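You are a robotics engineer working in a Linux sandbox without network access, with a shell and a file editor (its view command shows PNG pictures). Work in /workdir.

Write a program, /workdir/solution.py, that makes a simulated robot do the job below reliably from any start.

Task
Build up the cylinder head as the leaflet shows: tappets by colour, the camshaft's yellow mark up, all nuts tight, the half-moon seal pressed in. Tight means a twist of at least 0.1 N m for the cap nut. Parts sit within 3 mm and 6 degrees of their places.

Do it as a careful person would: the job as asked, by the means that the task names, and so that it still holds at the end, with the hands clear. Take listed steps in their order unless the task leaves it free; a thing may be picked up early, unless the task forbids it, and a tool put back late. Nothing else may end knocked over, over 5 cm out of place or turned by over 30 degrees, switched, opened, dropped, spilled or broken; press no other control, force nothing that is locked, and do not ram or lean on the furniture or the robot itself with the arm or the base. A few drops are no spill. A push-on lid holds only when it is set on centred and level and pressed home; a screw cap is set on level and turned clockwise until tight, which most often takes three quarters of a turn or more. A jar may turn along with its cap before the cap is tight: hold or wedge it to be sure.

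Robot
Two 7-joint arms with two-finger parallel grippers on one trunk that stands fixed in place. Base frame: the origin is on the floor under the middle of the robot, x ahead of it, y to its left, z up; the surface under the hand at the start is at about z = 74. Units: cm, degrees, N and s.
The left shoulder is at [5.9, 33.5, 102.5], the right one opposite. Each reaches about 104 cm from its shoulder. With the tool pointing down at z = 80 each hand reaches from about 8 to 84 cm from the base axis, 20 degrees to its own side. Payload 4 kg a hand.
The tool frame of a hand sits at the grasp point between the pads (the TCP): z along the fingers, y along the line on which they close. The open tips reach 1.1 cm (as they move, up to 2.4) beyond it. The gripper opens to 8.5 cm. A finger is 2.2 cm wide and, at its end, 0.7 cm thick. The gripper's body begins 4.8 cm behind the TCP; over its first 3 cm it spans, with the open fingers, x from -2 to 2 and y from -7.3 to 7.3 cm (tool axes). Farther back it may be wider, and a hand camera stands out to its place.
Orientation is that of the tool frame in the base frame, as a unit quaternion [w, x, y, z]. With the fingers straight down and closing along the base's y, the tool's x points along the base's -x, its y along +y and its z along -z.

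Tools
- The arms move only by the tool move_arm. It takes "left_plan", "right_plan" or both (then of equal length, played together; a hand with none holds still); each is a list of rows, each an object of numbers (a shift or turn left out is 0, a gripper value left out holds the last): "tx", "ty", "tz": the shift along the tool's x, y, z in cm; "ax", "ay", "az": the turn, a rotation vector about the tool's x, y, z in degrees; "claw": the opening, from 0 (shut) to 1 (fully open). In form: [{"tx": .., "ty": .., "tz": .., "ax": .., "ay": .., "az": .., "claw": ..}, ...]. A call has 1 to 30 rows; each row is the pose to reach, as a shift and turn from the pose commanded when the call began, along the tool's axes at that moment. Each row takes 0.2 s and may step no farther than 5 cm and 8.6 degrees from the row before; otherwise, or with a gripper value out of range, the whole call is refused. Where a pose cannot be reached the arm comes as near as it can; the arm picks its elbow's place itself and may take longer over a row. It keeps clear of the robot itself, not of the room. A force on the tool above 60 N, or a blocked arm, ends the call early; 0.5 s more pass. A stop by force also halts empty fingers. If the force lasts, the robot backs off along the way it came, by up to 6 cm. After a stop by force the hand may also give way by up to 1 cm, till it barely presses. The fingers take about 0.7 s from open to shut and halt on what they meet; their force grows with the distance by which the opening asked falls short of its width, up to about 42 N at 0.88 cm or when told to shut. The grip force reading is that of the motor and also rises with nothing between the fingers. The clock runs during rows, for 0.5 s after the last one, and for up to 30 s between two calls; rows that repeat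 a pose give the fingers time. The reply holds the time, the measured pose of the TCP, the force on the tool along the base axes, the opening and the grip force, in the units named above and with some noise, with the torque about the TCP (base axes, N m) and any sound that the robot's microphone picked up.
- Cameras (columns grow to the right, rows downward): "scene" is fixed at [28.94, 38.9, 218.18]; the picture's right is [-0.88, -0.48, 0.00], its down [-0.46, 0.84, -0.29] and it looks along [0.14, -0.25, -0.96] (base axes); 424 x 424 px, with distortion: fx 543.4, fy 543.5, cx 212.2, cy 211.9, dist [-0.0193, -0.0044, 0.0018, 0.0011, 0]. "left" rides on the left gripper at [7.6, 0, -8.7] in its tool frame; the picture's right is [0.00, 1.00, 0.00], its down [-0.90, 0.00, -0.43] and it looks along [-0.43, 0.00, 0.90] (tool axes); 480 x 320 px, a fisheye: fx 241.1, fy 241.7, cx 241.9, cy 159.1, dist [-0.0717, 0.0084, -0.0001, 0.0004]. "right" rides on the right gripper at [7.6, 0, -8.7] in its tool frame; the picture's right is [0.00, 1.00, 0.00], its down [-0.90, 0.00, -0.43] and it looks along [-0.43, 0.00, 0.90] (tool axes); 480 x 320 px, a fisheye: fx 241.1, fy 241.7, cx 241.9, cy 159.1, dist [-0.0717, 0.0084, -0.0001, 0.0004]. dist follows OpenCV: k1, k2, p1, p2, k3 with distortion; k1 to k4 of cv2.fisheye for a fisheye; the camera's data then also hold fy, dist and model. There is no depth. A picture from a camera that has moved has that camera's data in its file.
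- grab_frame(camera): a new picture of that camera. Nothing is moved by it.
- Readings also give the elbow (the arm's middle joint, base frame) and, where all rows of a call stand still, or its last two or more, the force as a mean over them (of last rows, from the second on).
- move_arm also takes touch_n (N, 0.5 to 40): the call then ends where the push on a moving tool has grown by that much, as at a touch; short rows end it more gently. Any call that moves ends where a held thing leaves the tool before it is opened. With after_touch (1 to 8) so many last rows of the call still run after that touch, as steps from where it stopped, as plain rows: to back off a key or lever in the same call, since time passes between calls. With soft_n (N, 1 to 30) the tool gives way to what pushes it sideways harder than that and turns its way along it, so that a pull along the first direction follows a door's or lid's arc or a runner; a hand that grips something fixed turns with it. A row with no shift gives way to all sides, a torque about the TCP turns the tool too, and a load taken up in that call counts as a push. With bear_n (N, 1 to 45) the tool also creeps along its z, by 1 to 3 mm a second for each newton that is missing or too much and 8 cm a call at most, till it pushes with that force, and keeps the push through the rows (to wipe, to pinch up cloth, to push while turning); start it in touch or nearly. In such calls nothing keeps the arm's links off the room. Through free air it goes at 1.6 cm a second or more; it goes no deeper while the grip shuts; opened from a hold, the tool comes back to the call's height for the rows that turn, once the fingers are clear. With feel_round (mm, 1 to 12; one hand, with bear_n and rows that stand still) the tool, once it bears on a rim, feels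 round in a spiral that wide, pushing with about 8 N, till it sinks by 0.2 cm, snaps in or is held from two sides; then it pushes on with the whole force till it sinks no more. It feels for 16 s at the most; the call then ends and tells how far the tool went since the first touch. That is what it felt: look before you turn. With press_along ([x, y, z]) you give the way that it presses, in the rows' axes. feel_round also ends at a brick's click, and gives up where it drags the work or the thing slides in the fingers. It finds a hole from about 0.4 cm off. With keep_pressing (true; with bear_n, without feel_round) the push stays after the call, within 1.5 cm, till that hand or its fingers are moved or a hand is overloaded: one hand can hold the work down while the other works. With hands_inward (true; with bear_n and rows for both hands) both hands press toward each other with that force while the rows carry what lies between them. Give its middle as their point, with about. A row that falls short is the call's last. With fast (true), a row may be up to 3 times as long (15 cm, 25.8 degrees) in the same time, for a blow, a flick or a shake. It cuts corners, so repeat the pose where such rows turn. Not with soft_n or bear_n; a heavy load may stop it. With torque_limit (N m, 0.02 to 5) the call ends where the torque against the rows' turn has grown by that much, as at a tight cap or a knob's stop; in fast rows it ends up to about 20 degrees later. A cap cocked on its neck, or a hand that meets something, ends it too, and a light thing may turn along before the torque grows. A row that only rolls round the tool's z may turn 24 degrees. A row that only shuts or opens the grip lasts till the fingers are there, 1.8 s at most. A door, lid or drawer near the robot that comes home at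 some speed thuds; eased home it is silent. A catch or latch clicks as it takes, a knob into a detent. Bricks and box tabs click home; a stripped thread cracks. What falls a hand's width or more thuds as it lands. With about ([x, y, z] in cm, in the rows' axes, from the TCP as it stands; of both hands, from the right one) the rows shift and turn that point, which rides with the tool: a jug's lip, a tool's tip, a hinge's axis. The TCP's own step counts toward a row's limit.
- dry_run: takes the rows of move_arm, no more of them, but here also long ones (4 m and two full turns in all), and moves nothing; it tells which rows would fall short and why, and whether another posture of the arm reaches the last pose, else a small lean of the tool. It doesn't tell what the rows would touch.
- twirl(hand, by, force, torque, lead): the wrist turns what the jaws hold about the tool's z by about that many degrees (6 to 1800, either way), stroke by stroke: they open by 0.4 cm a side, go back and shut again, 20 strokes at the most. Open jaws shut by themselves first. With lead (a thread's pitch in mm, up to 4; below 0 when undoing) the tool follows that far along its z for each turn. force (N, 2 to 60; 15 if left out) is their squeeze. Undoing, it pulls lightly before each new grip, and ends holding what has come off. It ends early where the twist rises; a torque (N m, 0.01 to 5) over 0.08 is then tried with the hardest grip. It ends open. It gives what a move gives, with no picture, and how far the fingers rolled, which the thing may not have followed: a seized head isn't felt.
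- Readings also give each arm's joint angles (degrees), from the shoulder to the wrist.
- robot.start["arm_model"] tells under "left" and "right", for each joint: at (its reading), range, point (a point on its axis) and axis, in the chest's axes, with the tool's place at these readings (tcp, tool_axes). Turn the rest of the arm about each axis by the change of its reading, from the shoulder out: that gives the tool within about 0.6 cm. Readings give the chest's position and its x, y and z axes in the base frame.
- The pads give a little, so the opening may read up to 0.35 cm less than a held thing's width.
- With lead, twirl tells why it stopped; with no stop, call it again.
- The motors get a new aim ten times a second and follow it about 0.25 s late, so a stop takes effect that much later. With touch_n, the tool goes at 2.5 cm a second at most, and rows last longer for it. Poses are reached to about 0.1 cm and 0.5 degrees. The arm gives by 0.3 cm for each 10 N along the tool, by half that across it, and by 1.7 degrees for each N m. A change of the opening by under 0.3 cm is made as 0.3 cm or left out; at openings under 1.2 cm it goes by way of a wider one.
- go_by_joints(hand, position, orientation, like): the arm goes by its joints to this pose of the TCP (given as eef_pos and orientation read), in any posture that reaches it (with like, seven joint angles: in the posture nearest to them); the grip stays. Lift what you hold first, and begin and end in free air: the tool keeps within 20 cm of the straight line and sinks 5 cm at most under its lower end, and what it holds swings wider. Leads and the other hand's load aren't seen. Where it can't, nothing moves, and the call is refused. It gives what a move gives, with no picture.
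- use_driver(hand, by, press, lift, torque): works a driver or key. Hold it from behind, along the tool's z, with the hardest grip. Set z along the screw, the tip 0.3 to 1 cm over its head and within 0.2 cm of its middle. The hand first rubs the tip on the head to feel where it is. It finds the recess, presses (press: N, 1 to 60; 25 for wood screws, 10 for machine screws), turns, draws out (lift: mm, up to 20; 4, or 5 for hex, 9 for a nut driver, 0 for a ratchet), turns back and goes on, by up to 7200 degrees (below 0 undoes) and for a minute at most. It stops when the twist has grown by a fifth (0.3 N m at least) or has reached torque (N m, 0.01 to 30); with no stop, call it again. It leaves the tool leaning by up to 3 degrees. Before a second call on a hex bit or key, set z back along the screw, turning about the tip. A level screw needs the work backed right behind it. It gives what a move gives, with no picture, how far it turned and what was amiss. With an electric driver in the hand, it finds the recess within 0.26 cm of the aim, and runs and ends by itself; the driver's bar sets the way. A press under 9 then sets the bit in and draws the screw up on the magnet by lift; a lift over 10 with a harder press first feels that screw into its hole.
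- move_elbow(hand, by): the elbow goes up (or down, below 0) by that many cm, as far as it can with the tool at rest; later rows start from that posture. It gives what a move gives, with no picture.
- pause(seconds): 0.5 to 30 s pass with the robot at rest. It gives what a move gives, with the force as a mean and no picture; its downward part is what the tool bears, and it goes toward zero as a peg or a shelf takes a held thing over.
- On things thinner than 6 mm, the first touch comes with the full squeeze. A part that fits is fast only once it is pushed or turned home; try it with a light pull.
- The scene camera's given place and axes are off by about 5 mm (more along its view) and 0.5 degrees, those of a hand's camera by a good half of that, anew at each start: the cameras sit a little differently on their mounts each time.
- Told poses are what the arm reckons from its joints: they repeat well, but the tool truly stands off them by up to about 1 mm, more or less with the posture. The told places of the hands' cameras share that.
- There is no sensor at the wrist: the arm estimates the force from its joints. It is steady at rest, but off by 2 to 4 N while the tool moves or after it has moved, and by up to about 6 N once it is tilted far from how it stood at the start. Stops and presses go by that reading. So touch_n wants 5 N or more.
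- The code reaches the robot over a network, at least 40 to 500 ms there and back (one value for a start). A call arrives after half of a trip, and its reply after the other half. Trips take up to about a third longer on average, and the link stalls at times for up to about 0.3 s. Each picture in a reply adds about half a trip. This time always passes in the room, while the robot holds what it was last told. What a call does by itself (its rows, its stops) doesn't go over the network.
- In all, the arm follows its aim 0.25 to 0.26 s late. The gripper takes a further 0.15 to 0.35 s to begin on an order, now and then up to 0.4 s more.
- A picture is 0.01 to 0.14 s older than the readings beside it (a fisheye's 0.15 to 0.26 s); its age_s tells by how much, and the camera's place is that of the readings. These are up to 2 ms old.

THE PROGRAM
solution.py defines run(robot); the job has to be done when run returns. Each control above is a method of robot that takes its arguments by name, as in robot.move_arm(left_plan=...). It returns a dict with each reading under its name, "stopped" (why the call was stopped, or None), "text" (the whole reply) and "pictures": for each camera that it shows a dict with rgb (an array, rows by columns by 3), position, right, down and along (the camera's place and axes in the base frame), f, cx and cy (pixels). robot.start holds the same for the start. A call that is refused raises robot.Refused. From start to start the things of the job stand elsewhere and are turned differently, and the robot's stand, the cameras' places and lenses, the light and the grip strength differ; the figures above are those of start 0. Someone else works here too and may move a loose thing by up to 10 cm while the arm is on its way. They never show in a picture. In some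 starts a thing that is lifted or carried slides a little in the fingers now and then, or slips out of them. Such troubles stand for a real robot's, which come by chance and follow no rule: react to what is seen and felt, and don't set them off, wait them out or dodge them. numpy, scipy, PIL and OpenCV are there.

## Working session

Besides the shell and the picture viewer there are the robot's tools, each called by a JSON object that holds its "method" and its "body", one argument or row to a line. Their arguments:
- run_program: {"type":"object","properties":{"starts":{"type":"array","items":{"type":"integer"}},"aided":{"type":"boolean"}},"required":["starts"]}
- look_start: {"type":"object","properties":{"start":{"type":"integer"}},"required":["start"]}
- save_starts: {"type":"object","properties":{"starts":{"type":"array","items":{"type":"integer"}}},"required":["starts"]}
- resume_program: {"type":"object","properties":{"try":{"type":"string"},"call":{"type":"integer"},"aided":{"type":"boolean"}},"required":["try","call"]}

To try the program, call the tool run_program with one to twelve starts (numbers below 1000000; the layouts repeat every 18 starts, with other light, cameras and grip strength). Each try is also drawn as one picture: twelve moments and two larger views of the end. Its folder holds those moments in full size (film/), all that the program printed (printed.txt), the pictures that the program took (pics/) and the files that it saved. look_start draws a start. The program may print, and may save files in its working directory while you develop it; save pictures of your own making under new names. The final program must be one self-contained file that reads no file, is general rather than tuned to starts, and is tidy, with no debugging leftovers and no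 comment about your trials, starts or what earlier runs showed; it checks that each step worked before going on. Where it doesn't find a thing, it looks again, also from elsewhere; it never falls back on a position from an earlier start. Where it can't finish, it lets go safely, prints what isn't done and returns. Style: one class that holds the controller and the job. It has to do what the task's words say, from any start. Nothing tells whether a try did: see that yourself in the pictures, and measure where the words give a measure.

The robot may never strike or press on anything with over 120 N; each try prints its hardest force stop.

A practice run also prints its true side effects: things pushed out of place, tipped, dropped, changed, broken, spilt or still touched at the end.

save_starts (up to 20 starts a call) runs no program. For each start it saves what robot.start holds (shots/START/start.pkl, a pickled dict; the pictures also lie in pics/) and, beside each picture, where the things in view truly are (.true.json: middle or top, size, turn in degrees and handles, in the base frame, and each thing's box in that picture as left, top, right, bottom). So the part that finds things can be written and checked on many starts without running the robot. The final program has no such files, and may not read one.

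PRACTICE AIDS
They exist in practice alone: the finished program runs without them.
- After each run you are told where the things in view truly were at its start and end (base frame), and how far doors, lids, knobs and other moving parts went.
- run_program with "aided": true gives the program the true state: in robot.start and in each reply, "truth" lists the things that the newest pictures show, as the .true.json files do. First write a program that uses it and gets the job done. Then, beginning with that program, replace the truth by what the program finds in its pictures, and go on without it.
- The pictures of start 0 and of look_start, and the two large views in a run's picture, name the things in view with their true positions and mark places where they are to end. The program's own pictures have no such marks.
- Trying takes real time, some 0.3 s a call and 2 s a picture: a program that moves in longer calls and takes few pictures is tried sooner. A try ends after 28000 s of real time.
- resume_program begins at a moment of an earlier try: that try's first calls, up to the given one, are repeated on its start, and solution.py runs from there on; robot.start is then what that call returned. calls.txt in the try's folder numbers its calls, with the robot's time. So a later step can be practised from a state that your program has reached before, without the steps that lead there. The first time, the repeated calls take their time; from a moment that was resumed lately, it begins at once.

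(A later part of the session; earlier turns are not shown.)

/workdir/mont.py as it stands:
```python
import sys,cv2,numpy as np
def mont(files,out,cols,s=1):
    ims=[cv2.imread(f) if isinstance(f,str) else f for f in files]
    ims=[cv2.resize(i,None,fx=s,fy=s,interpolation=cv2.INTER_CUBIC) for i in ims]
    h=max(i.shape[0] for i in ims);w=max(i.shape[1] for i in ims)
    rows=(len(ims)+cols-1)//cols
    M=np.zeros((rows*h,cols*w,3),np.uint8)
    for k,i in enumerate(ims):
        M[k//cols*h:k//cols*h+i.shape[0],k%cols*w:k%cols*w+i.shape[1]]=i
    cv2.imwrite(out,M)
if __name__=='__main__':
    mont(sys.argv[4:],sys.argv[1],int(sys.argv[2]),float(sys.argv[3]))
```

View /workdir/v/a.png

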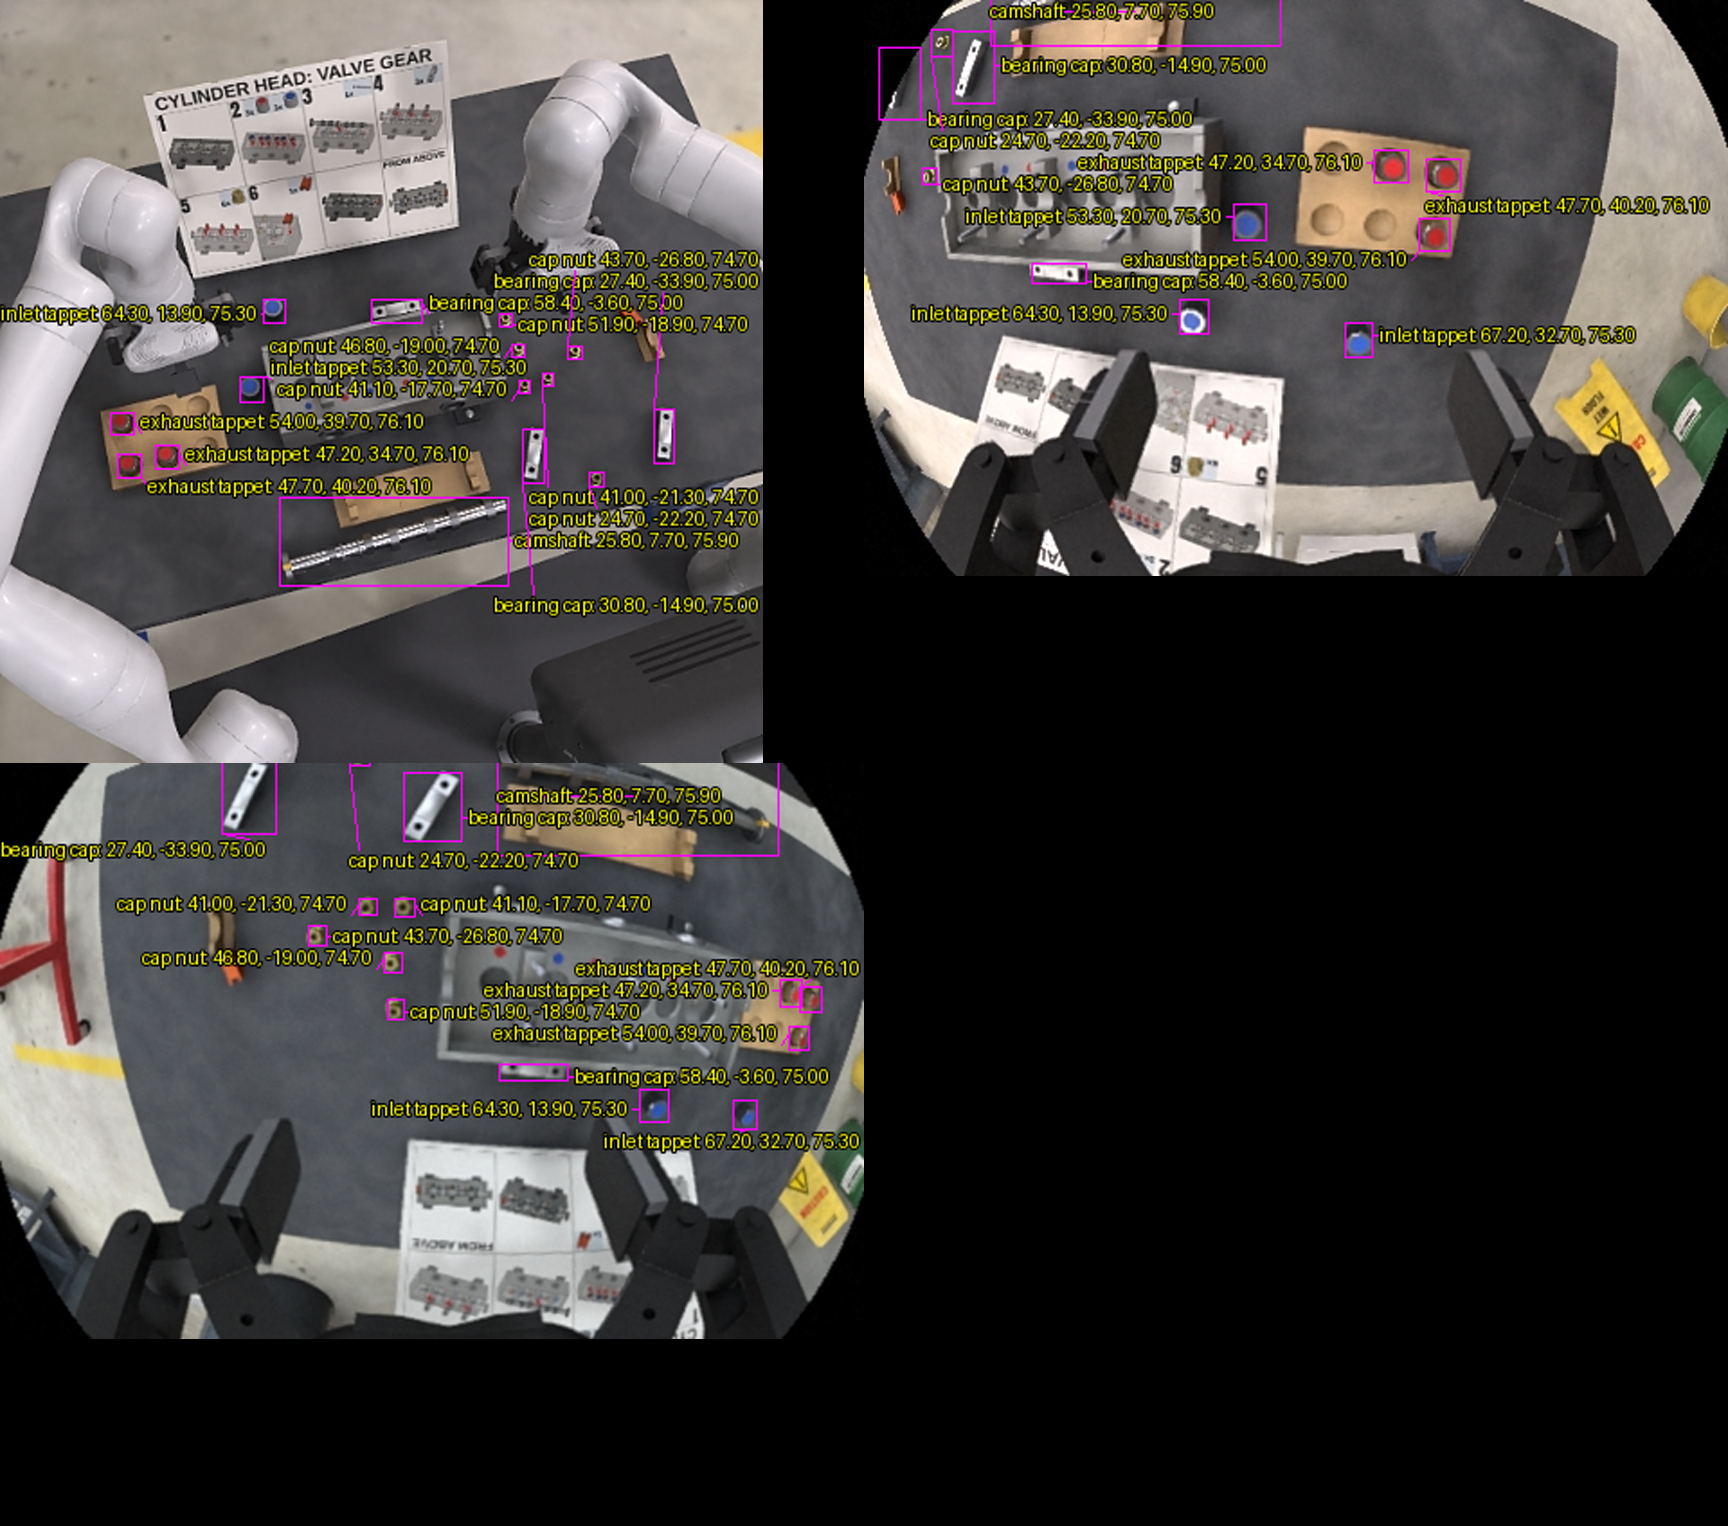

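View /workdir/v/b.png

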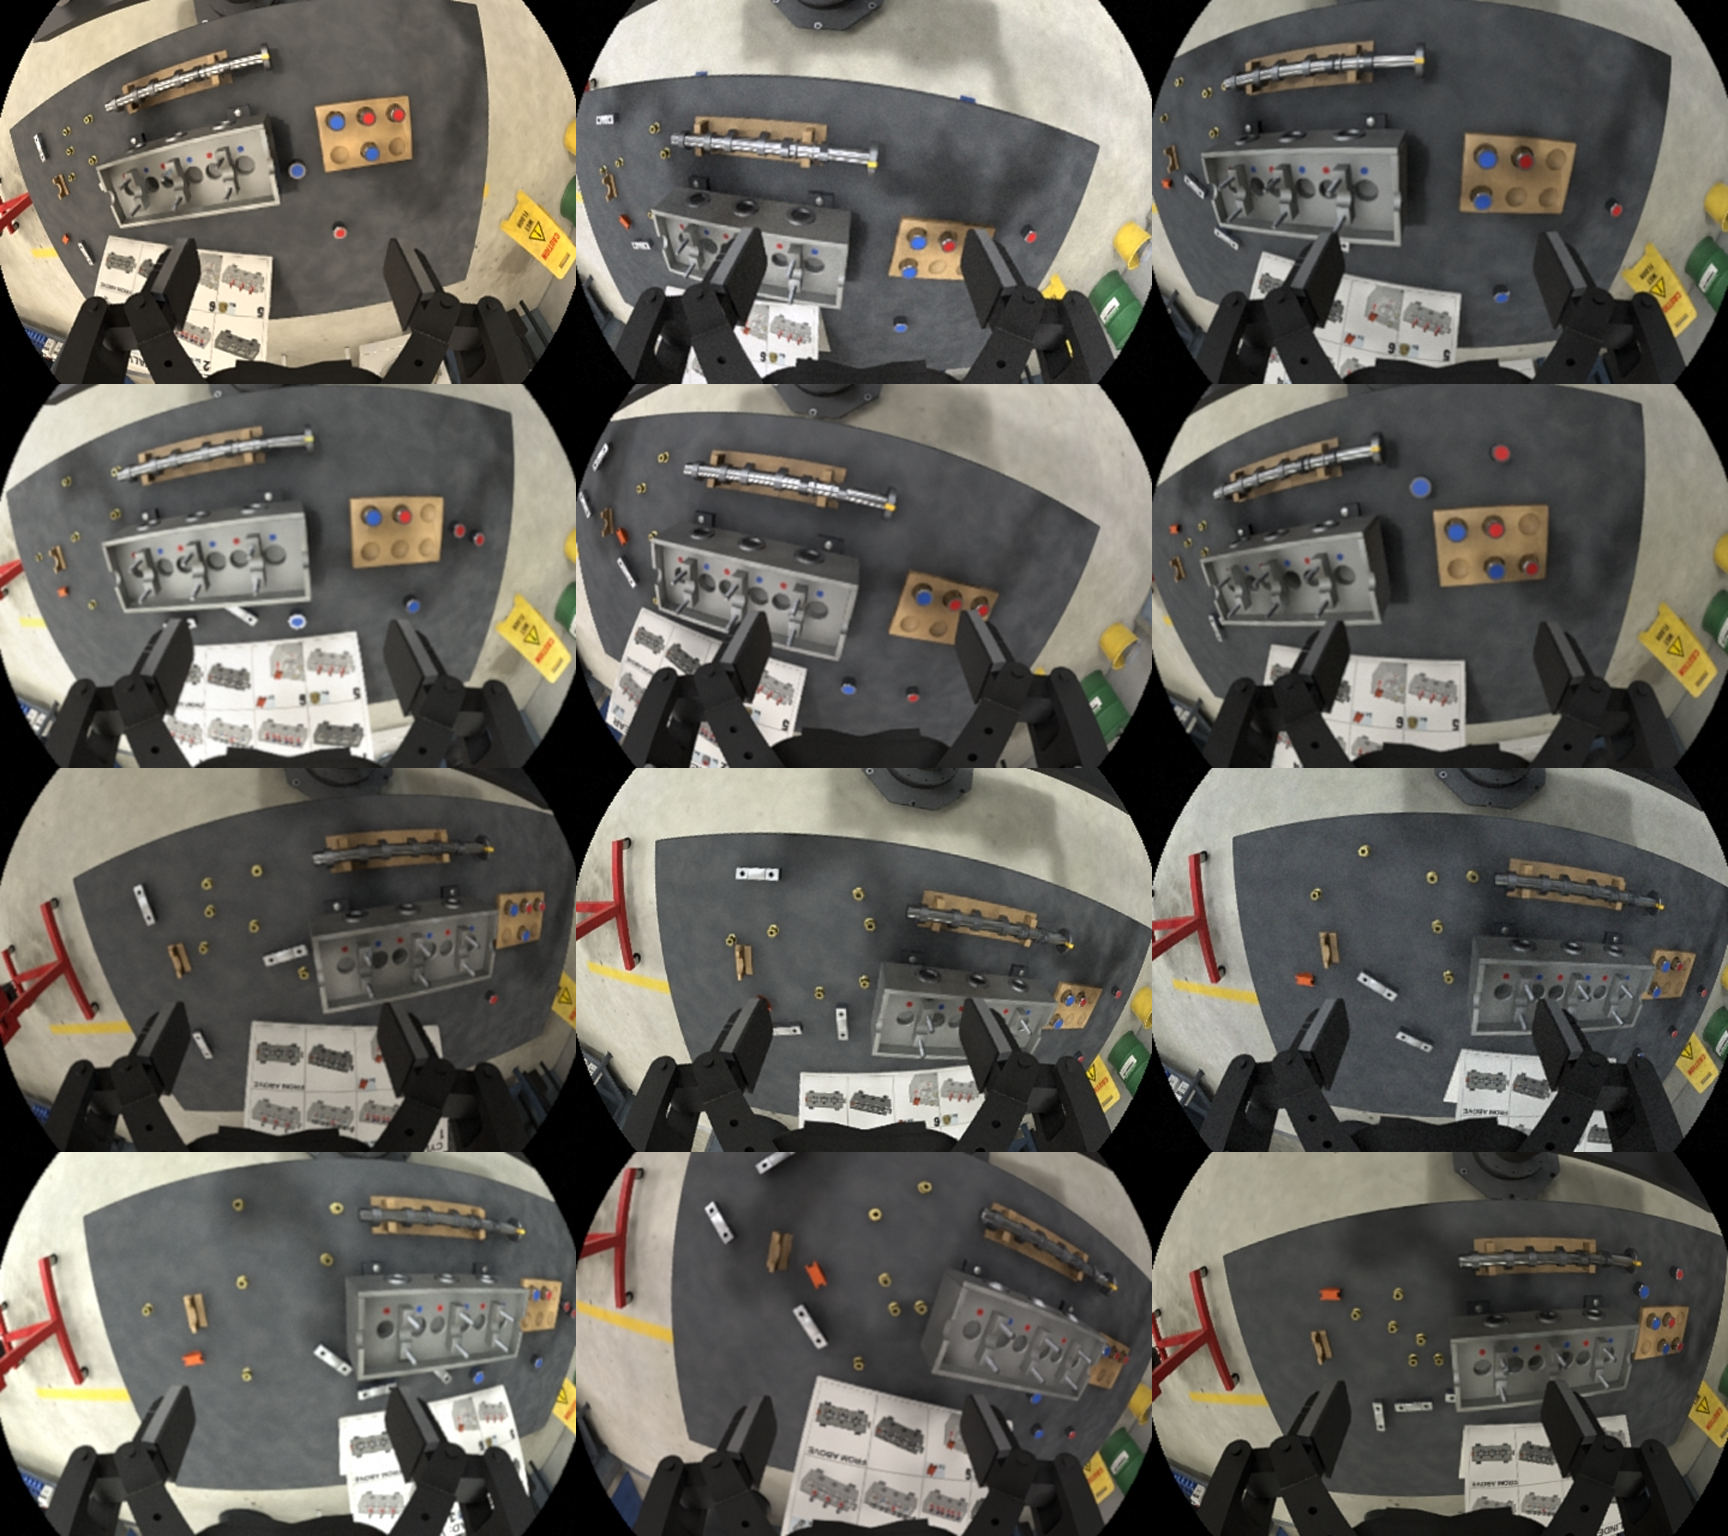

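```bash
cd /workdir; cat > base.py <<'E'
import numpy as np, cv2, time, pickle
from scipy.spatial.transform import Rotation as Rot
def down(yaw=0., tilt=0., side=0.):
    return Rot.from_euler('z',yaw,degrees=True).as_matrix()@np.diag([-1.,1,-1])@Rot.from_euler('yx',[tilt,side],degrees=True).as_matrix()
class B:
    def __init__(s,robot):
        s.r=robot; s.last=robot.start
    def pose(s,h):
        w,x,y,z=s.last[h+'_orientation']
        return np.array(s.last[h+'_eef_pos'],float),Rot.from_quat([x,y,z,w]).as_matrix()
    def move(s,h,p=None,R=None,claw=None,step=4.,hold=0,**kw):
        p0,R0=s.pose(h)
        p=p0 if p is None else np.array(p,float); R=R0 if R is None else R
        t=R0.T@(p-p0); a=Rot.from_matrix(R0.T@R).as_rotvec(degrees=True)
        n=int(max(1,np.ceil(np.linalg.norm(t)/step),np.ceil(np.linalg.norm(a)/8)))
        k=min(n,30-hold)
        rows=[]
        for i in list(range(1,k+1))+[k]*hold:
            row=dict(zip(('tx','ty','tz','ax','ay','az'),map(float,np.r_[t,a]*i/n)))
            if claw is not None: row['claw']=claw
            rows.append(row)
        s.last=s.r.move_arm(**{h+'_plan':rows},**kw)
        if k<n and not s.last['stopped']: return s.move(h,p,R,claw,step,hold,**kw)
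        return s.last
    def look(s,h):
        r=s.r.grab_frame(camera=h); return r['pictures'][h]
    def aim(s,h,target,dist,R):
        c=np.array([7.6,0,-8.7]); al=np.array([-.4312,0,.9022])
        return s.move(h,np.array(target)-R@(c+al*dist),R)
    def show(s,h,tag=''):
        L=s.last; print(tag,'t',L['t'],L[h+'_eef_pos'],L[h+'_orientation'],'F',L[h+'_force'],'T',L[h+'_ft_torque'],'op',L[h+'_opening'],L[h+'_gripper_force'],L[h+'_joint angles'],L['stopped'])
E
cat > e1.py <<'E'
def run(robot):
    b=B(robot); h='right'; P=[]
    import os; print(os.getcwd(), os.listdir('.'))
    t=time.time()
    b.move('left',[40,40,108],down(0)); print(b.last['text']); print(type(b.last['pictures']),list(b.last['pictures']), time.time()-t)
    def snap(tag):
        b.show(h,tag); p=b.look(h); P.append((tag,dict(p),b.pose(h)))
    c=np.array([55.5,-2,81]); ax=np.array([np.sin(np.radians(15)),np.cos(np.radians(15)),0])
    b.aim(h,c,32,down(-15,25)); snap('top')
    for d in (-10,0,10):
        b.aim(h,c+ax*d,22,down(-15,25)); snap('top%d'%d)
    for d in (10,0,-10):
        b.aim(h,c+ax*d,22,down(-15,0)); snap('obl%d'%d)
    for d in (-10,0):
        b.aim(h,c+ax*d,24,down(75,0)); snap('end%d'%d)
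    b.aim(h,c+ax*-14,24,down(75,-25)); snap('endlow')
    b.move(h,[55,-10,108],down(0))
    for q in ([82,-16,84],[84,-2,84],[85,-17,92],[87,-3,92]):
        b.aim(h,q,24,down(-10,-28)); snap('leaf')
    b.move(h,[45,-10,108],down(0))
    for d in (12,0,-12):
        b.aim(h,np.array([40.5,2,77.4])+ax*d,22,down(-15,10)); snap('cam')
    b.move(h,[45,-25,105],down(0))
    for q in ([48.8,-26.3,75],[58.6,-27.1,75],[52,-52,75]):
        b.aim(h,q,19,down(0,0)); snap('part')
    pickle.dump(P,open('views.pkl','wb'))
E
cat base.py e1.py > solution.py
```

```text
(no output)
```

{"method": "run_program", "body": {
  "starts": [0]
}}

```text
start 0: the program ran to its end; ended at 64 s after 44 calls; force stops 0; side effects: none; picture: runs/003_start0/film.png
truly, at the start (base frame, cm): inlet tappet middle [77.0, 24.2, 75.3], turned -68.0 degrees; exhaust tappet middle [62.0, 33.3, 76.1], turned -105.0 degrees; inlet tappet middle [58.8, 14.3, 75.3], turned 28.0 degrees; exhaust tappet middle [68.2, 31.7, 76.1], turned -105.0 degrees; inlet tappet middle [70.3, 7.4, 75.3], turned -164.0 degrees; exhaust tappet middle [60.6, 28.0, 76.1], turned -105.0 degrees; camshaft middle [40.5, 2.0, 77.4], turned -105.0 degrees; bearing cap middle [58.6, -27.1, 75.0], turned -97.0 degrees; bearing cap middle [33.3, -43.0, 75.0], turned -132.0 degrees; bearing cap middle [68.8, -3.5, 75.0], turned -122.0 degrees; cap nut middle [48.8, -26.3, 74.7], turned 10.0 degrees; cap nut middle [45.1, -22.5, 74.7], turned -130.0 degrees; cap nut middle [38.0, -20.4, 74.7], turned -19.0 degrees; cap nut middle [32.1, -25.4, 74.7], turned -49.0 degrees; cap nut middle [44.8, -36.0, 74.7], turned 22.0 degrees; cap nut middle [36.2, -37.4, 74.7], turned 58.0 degrees
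truly, at the end (base frame, cm): inlet tappet middle [77.0, 24.2, 75.3], turned -68.0 degrees; exhaust tappet middle [62.0, 33.3, 76.1], turned -105.0 degrees; inlet tappet middle [58.8, 14.3, 75.3], turned 28.0 degrees; exhaust tappet middle [68.2, 31.7, 76.1], turned -105.0 degrees; inlet tappet middle [70.3, 7.4, 75.3], turned -164.0 degrees; exhaust tappet middle [60.6, 28.0, 76.1], turned -105.0 degrees; camshaft middle [40.5, 2.0, 77.4], turned -105.0 degrees; bearing cap middle [58.6, -27.1, 75.0], turned -97.0 degrees; bearing cap middle [33.3, -43.0, 75.0], turned -132.0 degrees; bearing cap middle [68.8, -3.5, 75.0], turned -122.0 degrees; cap nut middle [48.8, -26.3, 74.7], turned 10.0 degrees; cap nut middle [45.1, -22.5, 74.7], turned -130.0 degrees; cap nut middle [38.0, -20.4, 74.7], turned -19.0 degrees; cap nut middle [32.1, -25.4, 74.7], turned -49.0 degrees; cap nut middle [44.8, -36.0, 74.7], turned 22.0 degrees; cap nut middle [36.2, -37.4, 74.7], turned 58.0 degrees
one
obl0 t 16.7 [53.59, -1.43, 92.13] [-0.001, 0.131, 0.991, 0.002] F [1.6, 3.3, 0.3] T [-0.59, 0.34, -0.01] op 8.52 0.0 [24.0, 42.7, -18.3, 69.0, 12.8, 70.2, 122.9] None
obl-10 t 18.6 [51.18, -11.26, 92.2] [0.0, 0.127, 0.992, 0.001] F [0.2, 2.5, 1.1] T [-0.36, 0.17, -0.02] op 8.52 0.0 [14.3, 33.8, -18.2, 85.6, 11.2, 62.4, 130.6] None
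end-10 t 22.9 [52.11, -14.24, 93.94] [0.001, -0.599, 0.801, -0.004] F [1.5, 1.6, 0.6] T [-0.39, 0.22, 0.04] op 8.52 0.1 [-9.5, 80.4, -116.5, 84.0, 82.7, 117.3, 175.2] None
end0 t 24.5 [52.48, -12.02, 93.93] [-0.001, -0.6, 0.8, -0.005] F [0.7, 2.2, 1.4] T [-0.43, 0.13, 0.02] op 8.52 0.2 [-6.2, 80.5, -116.2, 81.1, 84.2, 117.6, 175.2] None
endlow t 26.4 [50.65, -19.54, 92.37] [0.116, -0.596, 0.789, 0.09] F [1.3, 1.4, 0.3] T [-0.34, 0.25, -0.05] op 8.52 0.1 [-21.6, 94.5, -134.2, 101.2, 87.0, 117.4, 175.4] None
leaf t 32.1 [73.68, -14.44, 94.18] [0.241, 0.082, 0.967, -0.02] F [0.3, 1.0, -0.2] T [-0.31, -0.12, -0.08] op 8.52 0.1 [-6.4, 59.8, -69.6, 68.9, 80.8, 73.2, 110.0] None
leaf t 34.9 [75.69, -0.6, 94.24] [0.242, 0.083, 0.967, -0.019] F [0.6, 2.6, -0.3] T [-0.45, 0.12, -0.3] op 8.52 0.0 [15.2, 66.2, -65.8, 43.5, 82.0, 79.6, 114.1] None
leaf t 38.0 [76.49, -15.35, 102.04] [0.241, 0.087, 0.966, -0.02] F [1.2, 2.3, 0.7] T [-0.31, 0.08, -0.13] op 8.52 0.1 [-3.1, 57.6, -71.6, 53.3, 77.2, 80.7, 122.2] None
leaf t 41.1 [78.63, -1.66, 102.16] [0.243, 0.086, 0.966, -0.022] F [-1.0, 1.3, 1.3] T [-0.2, -0.04, -0.08] op 8.52 0.1 [23.6, 65.6, -62.9, 17.3, 78.6, 86.9, 132.8] None
cam t 48.2 [43.69, 13.6, 88.86] [-0.088, 0.129, 0.988, 0.014] F [0.7, 2.0, 0.3] T [-0.38, 0.15, 0.02] op 8.52 0.1 [23.4, 67.3, -72.8, 56.6, 51.7, 88.6, 89.0] None
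cam t 50.4 [40.49, 1.93, 88.66] [-0.086, 0.131, 0.988, 0.012] F [2.8, 1.4, -0.2] T [-0.23, 0.45, 0.02] op 8.52 0.0 [5.5, 61.3, -76.8, 83.8, 49.7, 80.1, 83.0] None
cam t 53.0 [37.49, -9.4, 88.7] [-0.087, 0.131, 0.987, 0.011] F [1.5, 1.8, 0.5] T [-0.39, 0.11, 0.12] op 8.52 0.0 [-12.1, 57.4, -82.4, 102.4, 48.7, 75.7, 82.9] None
part t 58.3 [48.31, -26.47, 83.49] [0.0, 0.0, 1.0, -0.001] F [0.6, 1.8, 1.5] T [-0.37, 0.1, 0.06] op 8.52 0.1 [-33.9, 66.9, -85.0, 105.7, 68.8, 79.6, 111.2] None
part t 60.4 [57.98, -27.12, 83.37] [-0.001, 0.0, 1.0, -0.001] F [1.3, 1.9, 1.6] T [-0.5, 0.25, 0.12] op 8.52 0.0 [-28.5, 70.8, -82.3, 85.7, 70.1, 84.3, 125.2] None
part t 63.0 [51.34, -51.98, 83.53] [0.001, 0.0, 1.0, 0.001] F [0.2, 2.0, 1.0] T [-0.35, 0.13, 0.14] op 8.52 0.1 [-60.8, 71.9, -86.4, 92.7, 71.9, 85.6, 149.4] None
```

```bash
cd /workdir; ls runs/003_start0 runs/003_start0/pics | tr '\n' ' '; head -c 2500 runs/003_start0/printed.txt; head -c 800 runs/003_start0/calls.txt
```

```text
runs/003_start0: calls.txt film film.png pics printed.txt solution.py views.pkl  runs/003_start0/pics: 000_left.json 000_left.png 000_right.json 000_right.png 000_scene.json 000_scene.png 004_right.json 004_right.png 006_right.json 006_right.png 008_right.json 008_right.png 011_right.json 011_right.png 013_right.json 013_right.png 015_right.json 015_right.png 018_right.json 018_right.png 020_right.json 020_right.png 023_right.json 023_right.png 025_right.json 025_right.png 029_right.json 029_right.png 032_right.json 032_right.png 034_right.json 034_right.png 037_right.json 037_right.png 041_right.json 041_right.png 043_right.json 043_right.png 045_right.json 045_right.png 049_right.json 049_right.png 052_right.json 052_right.png 054_right.json 054_right.png /workdir/runs/003_start0 ['.link', 'solution.py',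 'printed.txt', 'pics']
t: 2.2
left_eef_pos: [39.92, 40.05, 107.95]
left_orientation: [0.002, 0.0, 1.0, -0.001]
left_force: [-0.5, 0.6, -0.8]
left_ft_torque: [0.02, -0.13, -0.17]
left_opening: 8.52
left_gripper_force: 0.2
left_joint angles: [-69.0, 15.3, -71.8, 93.6, 14.5, 81.6, 175.6]
left_elbow: [8.9, 43.21, 143.19]
right_eef_pos: [41.45, -20.0, 113.46]
right_orientation: [0.0, 0.001, 1.0, 0.001]
right_force: [0.0, 0.5, 0.4]
right_ft_torque: [-0.11, -0.03, 0.08]
right_opening: 8.52
right_gripper_force: 0.0
right_joint angles: [-23.7, 16.0, -59.5, 79.5, 13.7, 92.0, 145.7]
right_elbow: [15.81, -38.21, 143.11]
left joints allow a turn about the tool's z of: [50.0, -360.0]
chest position: [-0.0, -0.02, 102.48]
chest axes: [[1.0, 0.0, 0.0], [0.0, 1.0, 0.0], [0.0, 0.0, 1.0]]
<class 'dict'> [] 1.3877005577087402
top t 6.4 [56.33, -4.67, 103.14] [-0.182, 0.114, 0.976, 0.035] F [1.7, 0.1, 1.3] T [-0.22, 0.16, 0.18] op 8.52 0.0 [20.6, 57.0, -8.4, 21.5, -8.5, 117.1, 137.6] None
top-10 t 8.5 [55.79, -12.59, 92.01] [-0.216, 0.128, 0.968, 0.026] F [1.3, 1.7, 1.8] T [-0.3, -0.03, 0.05] op 8.52 0.1 [12.0, 54.7, -8.9, 48.4, -6.2, 98.4, 146.6] None
top0 t 10.5 [58.41, -2.65, 91.83] [-0.214, 0.129, 0.968, 0.025] F [1.3, 1.0, 2.2] T [-0.21, 0.01, 0.09] op 8.52 0.0 [21.3, 68.7, -9.4, 18.0, -7.7, 112.6, 136.8] None
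top10 t 12.4 [58.79, -0.89, 91.75] [-0.21, 0.129, 0.969, 0.03] F [0.3, 0.4, 2.3] T [-0.3, -0.13, 0.06] op 8.52 0.0 [22.4, 73.6, -22.2, 7.7, 3.7, 117.1, 133.9] None
obl10 t 14.8 [56.31, 8.06, 92.25] [-0.001, 0.132, 0.991, 0.001] F [1.1, 1.2, 0.6] T [-0.18, 0.09, 0.04] op 8.52 0.0 [33.7, 54.5, -16.3, 44.1, 13.2, 82.7, 119.8] None
obl0 t 16.7 [53.59, -1.43, 92.13] [-0.001, 0.131, 0.991, 0.002] F [1.6, 3.3, 0.3] T [-0.59, 0.34, -0.01] op 8.52 0.0 [24.0, 42.7, -18.3, 69.0, 12.8, 70.2, 122.9] None
obl-10 t 18.6 [51.18, -11.26, 92.2] [0.0, 0.127, 0.992, 0.001] F [0.2, 2.5, 1.1] T [-0.36, 0.17, -0.02] op 8.52 0.0 [14.3, 33.8, -18.2, 85.6, 11.2, 62.4, 130.6] None
end-10 t 22.9 [52.11, -14.24, 93.94] [0.001, -0.599, 0.801, -0.004] F [1.5, 1.6, 0.6] T [-0.39, 0.22, 0.04] op 8.52 0.1 [-9.5, 80.4, -116.5, 84.0, 82.7, 117.3, 175.2] None
end0 t 24.5 [52.48, -12.02, 93.93] [-0.001, -0.6, 0.8, -0.005] F [0.7, 2.2, 1.4] T [-0.43, 0.13, 0.02] op 8.52 0.2 [-6.2, 80.5, -116.2, 81.1, 84.2, 117.6, 175.2] None
endlow t 26.4 [50.65, -19.54, 92.37] [0.116, -0.596, 0.789, 0.09] F [1.3, 1.4, 0.3] T [-0.34, 0.25, -0.05] op 8.52 0.1 [-21.6, 94.5,1 2.2 s move_arm
2 6.4 s move_arm
3 6.7 s grab_frame
4 8.5 s move_arm
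5 8.8 s grab_frame
6 10.5 s move_arm
7 10.8 s grab_frame
8 12.4 s move_arm
9 12.8 s grab_frame
10 14.8 s move_arm
11 15.1 s grab_frame
12 16.7 s move_arm
13 17.0 s grab_frame
14 18.6 s move_arm
15 19.1 s grab_frame
16 22.9 s move_arm
17 23.3 s grab_frame
18 24.5 s move_arm
19 24.8 s grab_frame
20 26.4 s move_arm
21 26.7 s grab_frame
22 29.9 s move_arm
23 32.1 s move_arm
24 32.4 s grab_frame
25 34.9 s move_arm
26 35.3 s grab_frame
27 38.0 s move_arm
28 38.4 s grab_frame
29 41.1 s move_arm
30 41.4 s grab_frame
31 45.0 s move_arm
32 48.2 s move_arm
33 48.6 s grab_frame
34 50.4 s move_arm
35 50.7 s grab_frame
36 53.0 s move_arm
37 53.4 s grab_frame
38 55.5 s move_arm
39 58.3 s move_arm
40 58.6 s grab_frame
41 60.4 s move_arm
```

```bash
cd /workdir; R=runs/003_start0/pics; python3 mont.py v/a.png 2 2 $R/{025,029,032,034}_right.png;  python3 mont.py v/b.png 2 2 $R/{004,006,008,013,020,023}_right.png; python3 mont.py v/c.png 2 2 $R/{041,043,045,049,052,054}_right.png; ls $R | grep png | tr '\n' ' '
```

```text
000_left.png 000_right.png 000_scene.png 004_right.png 006_right.png 008_right.png 011_right.png 013_right.png 015_right.png 018_right.png 020_right.png 023_right.png 025_right.png 029_right.png 032_right.png 034_right.png 037_right.png 041_right.png 043_right.png 045_right.png 049_right.png 052_right.png 054_right.png 
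```

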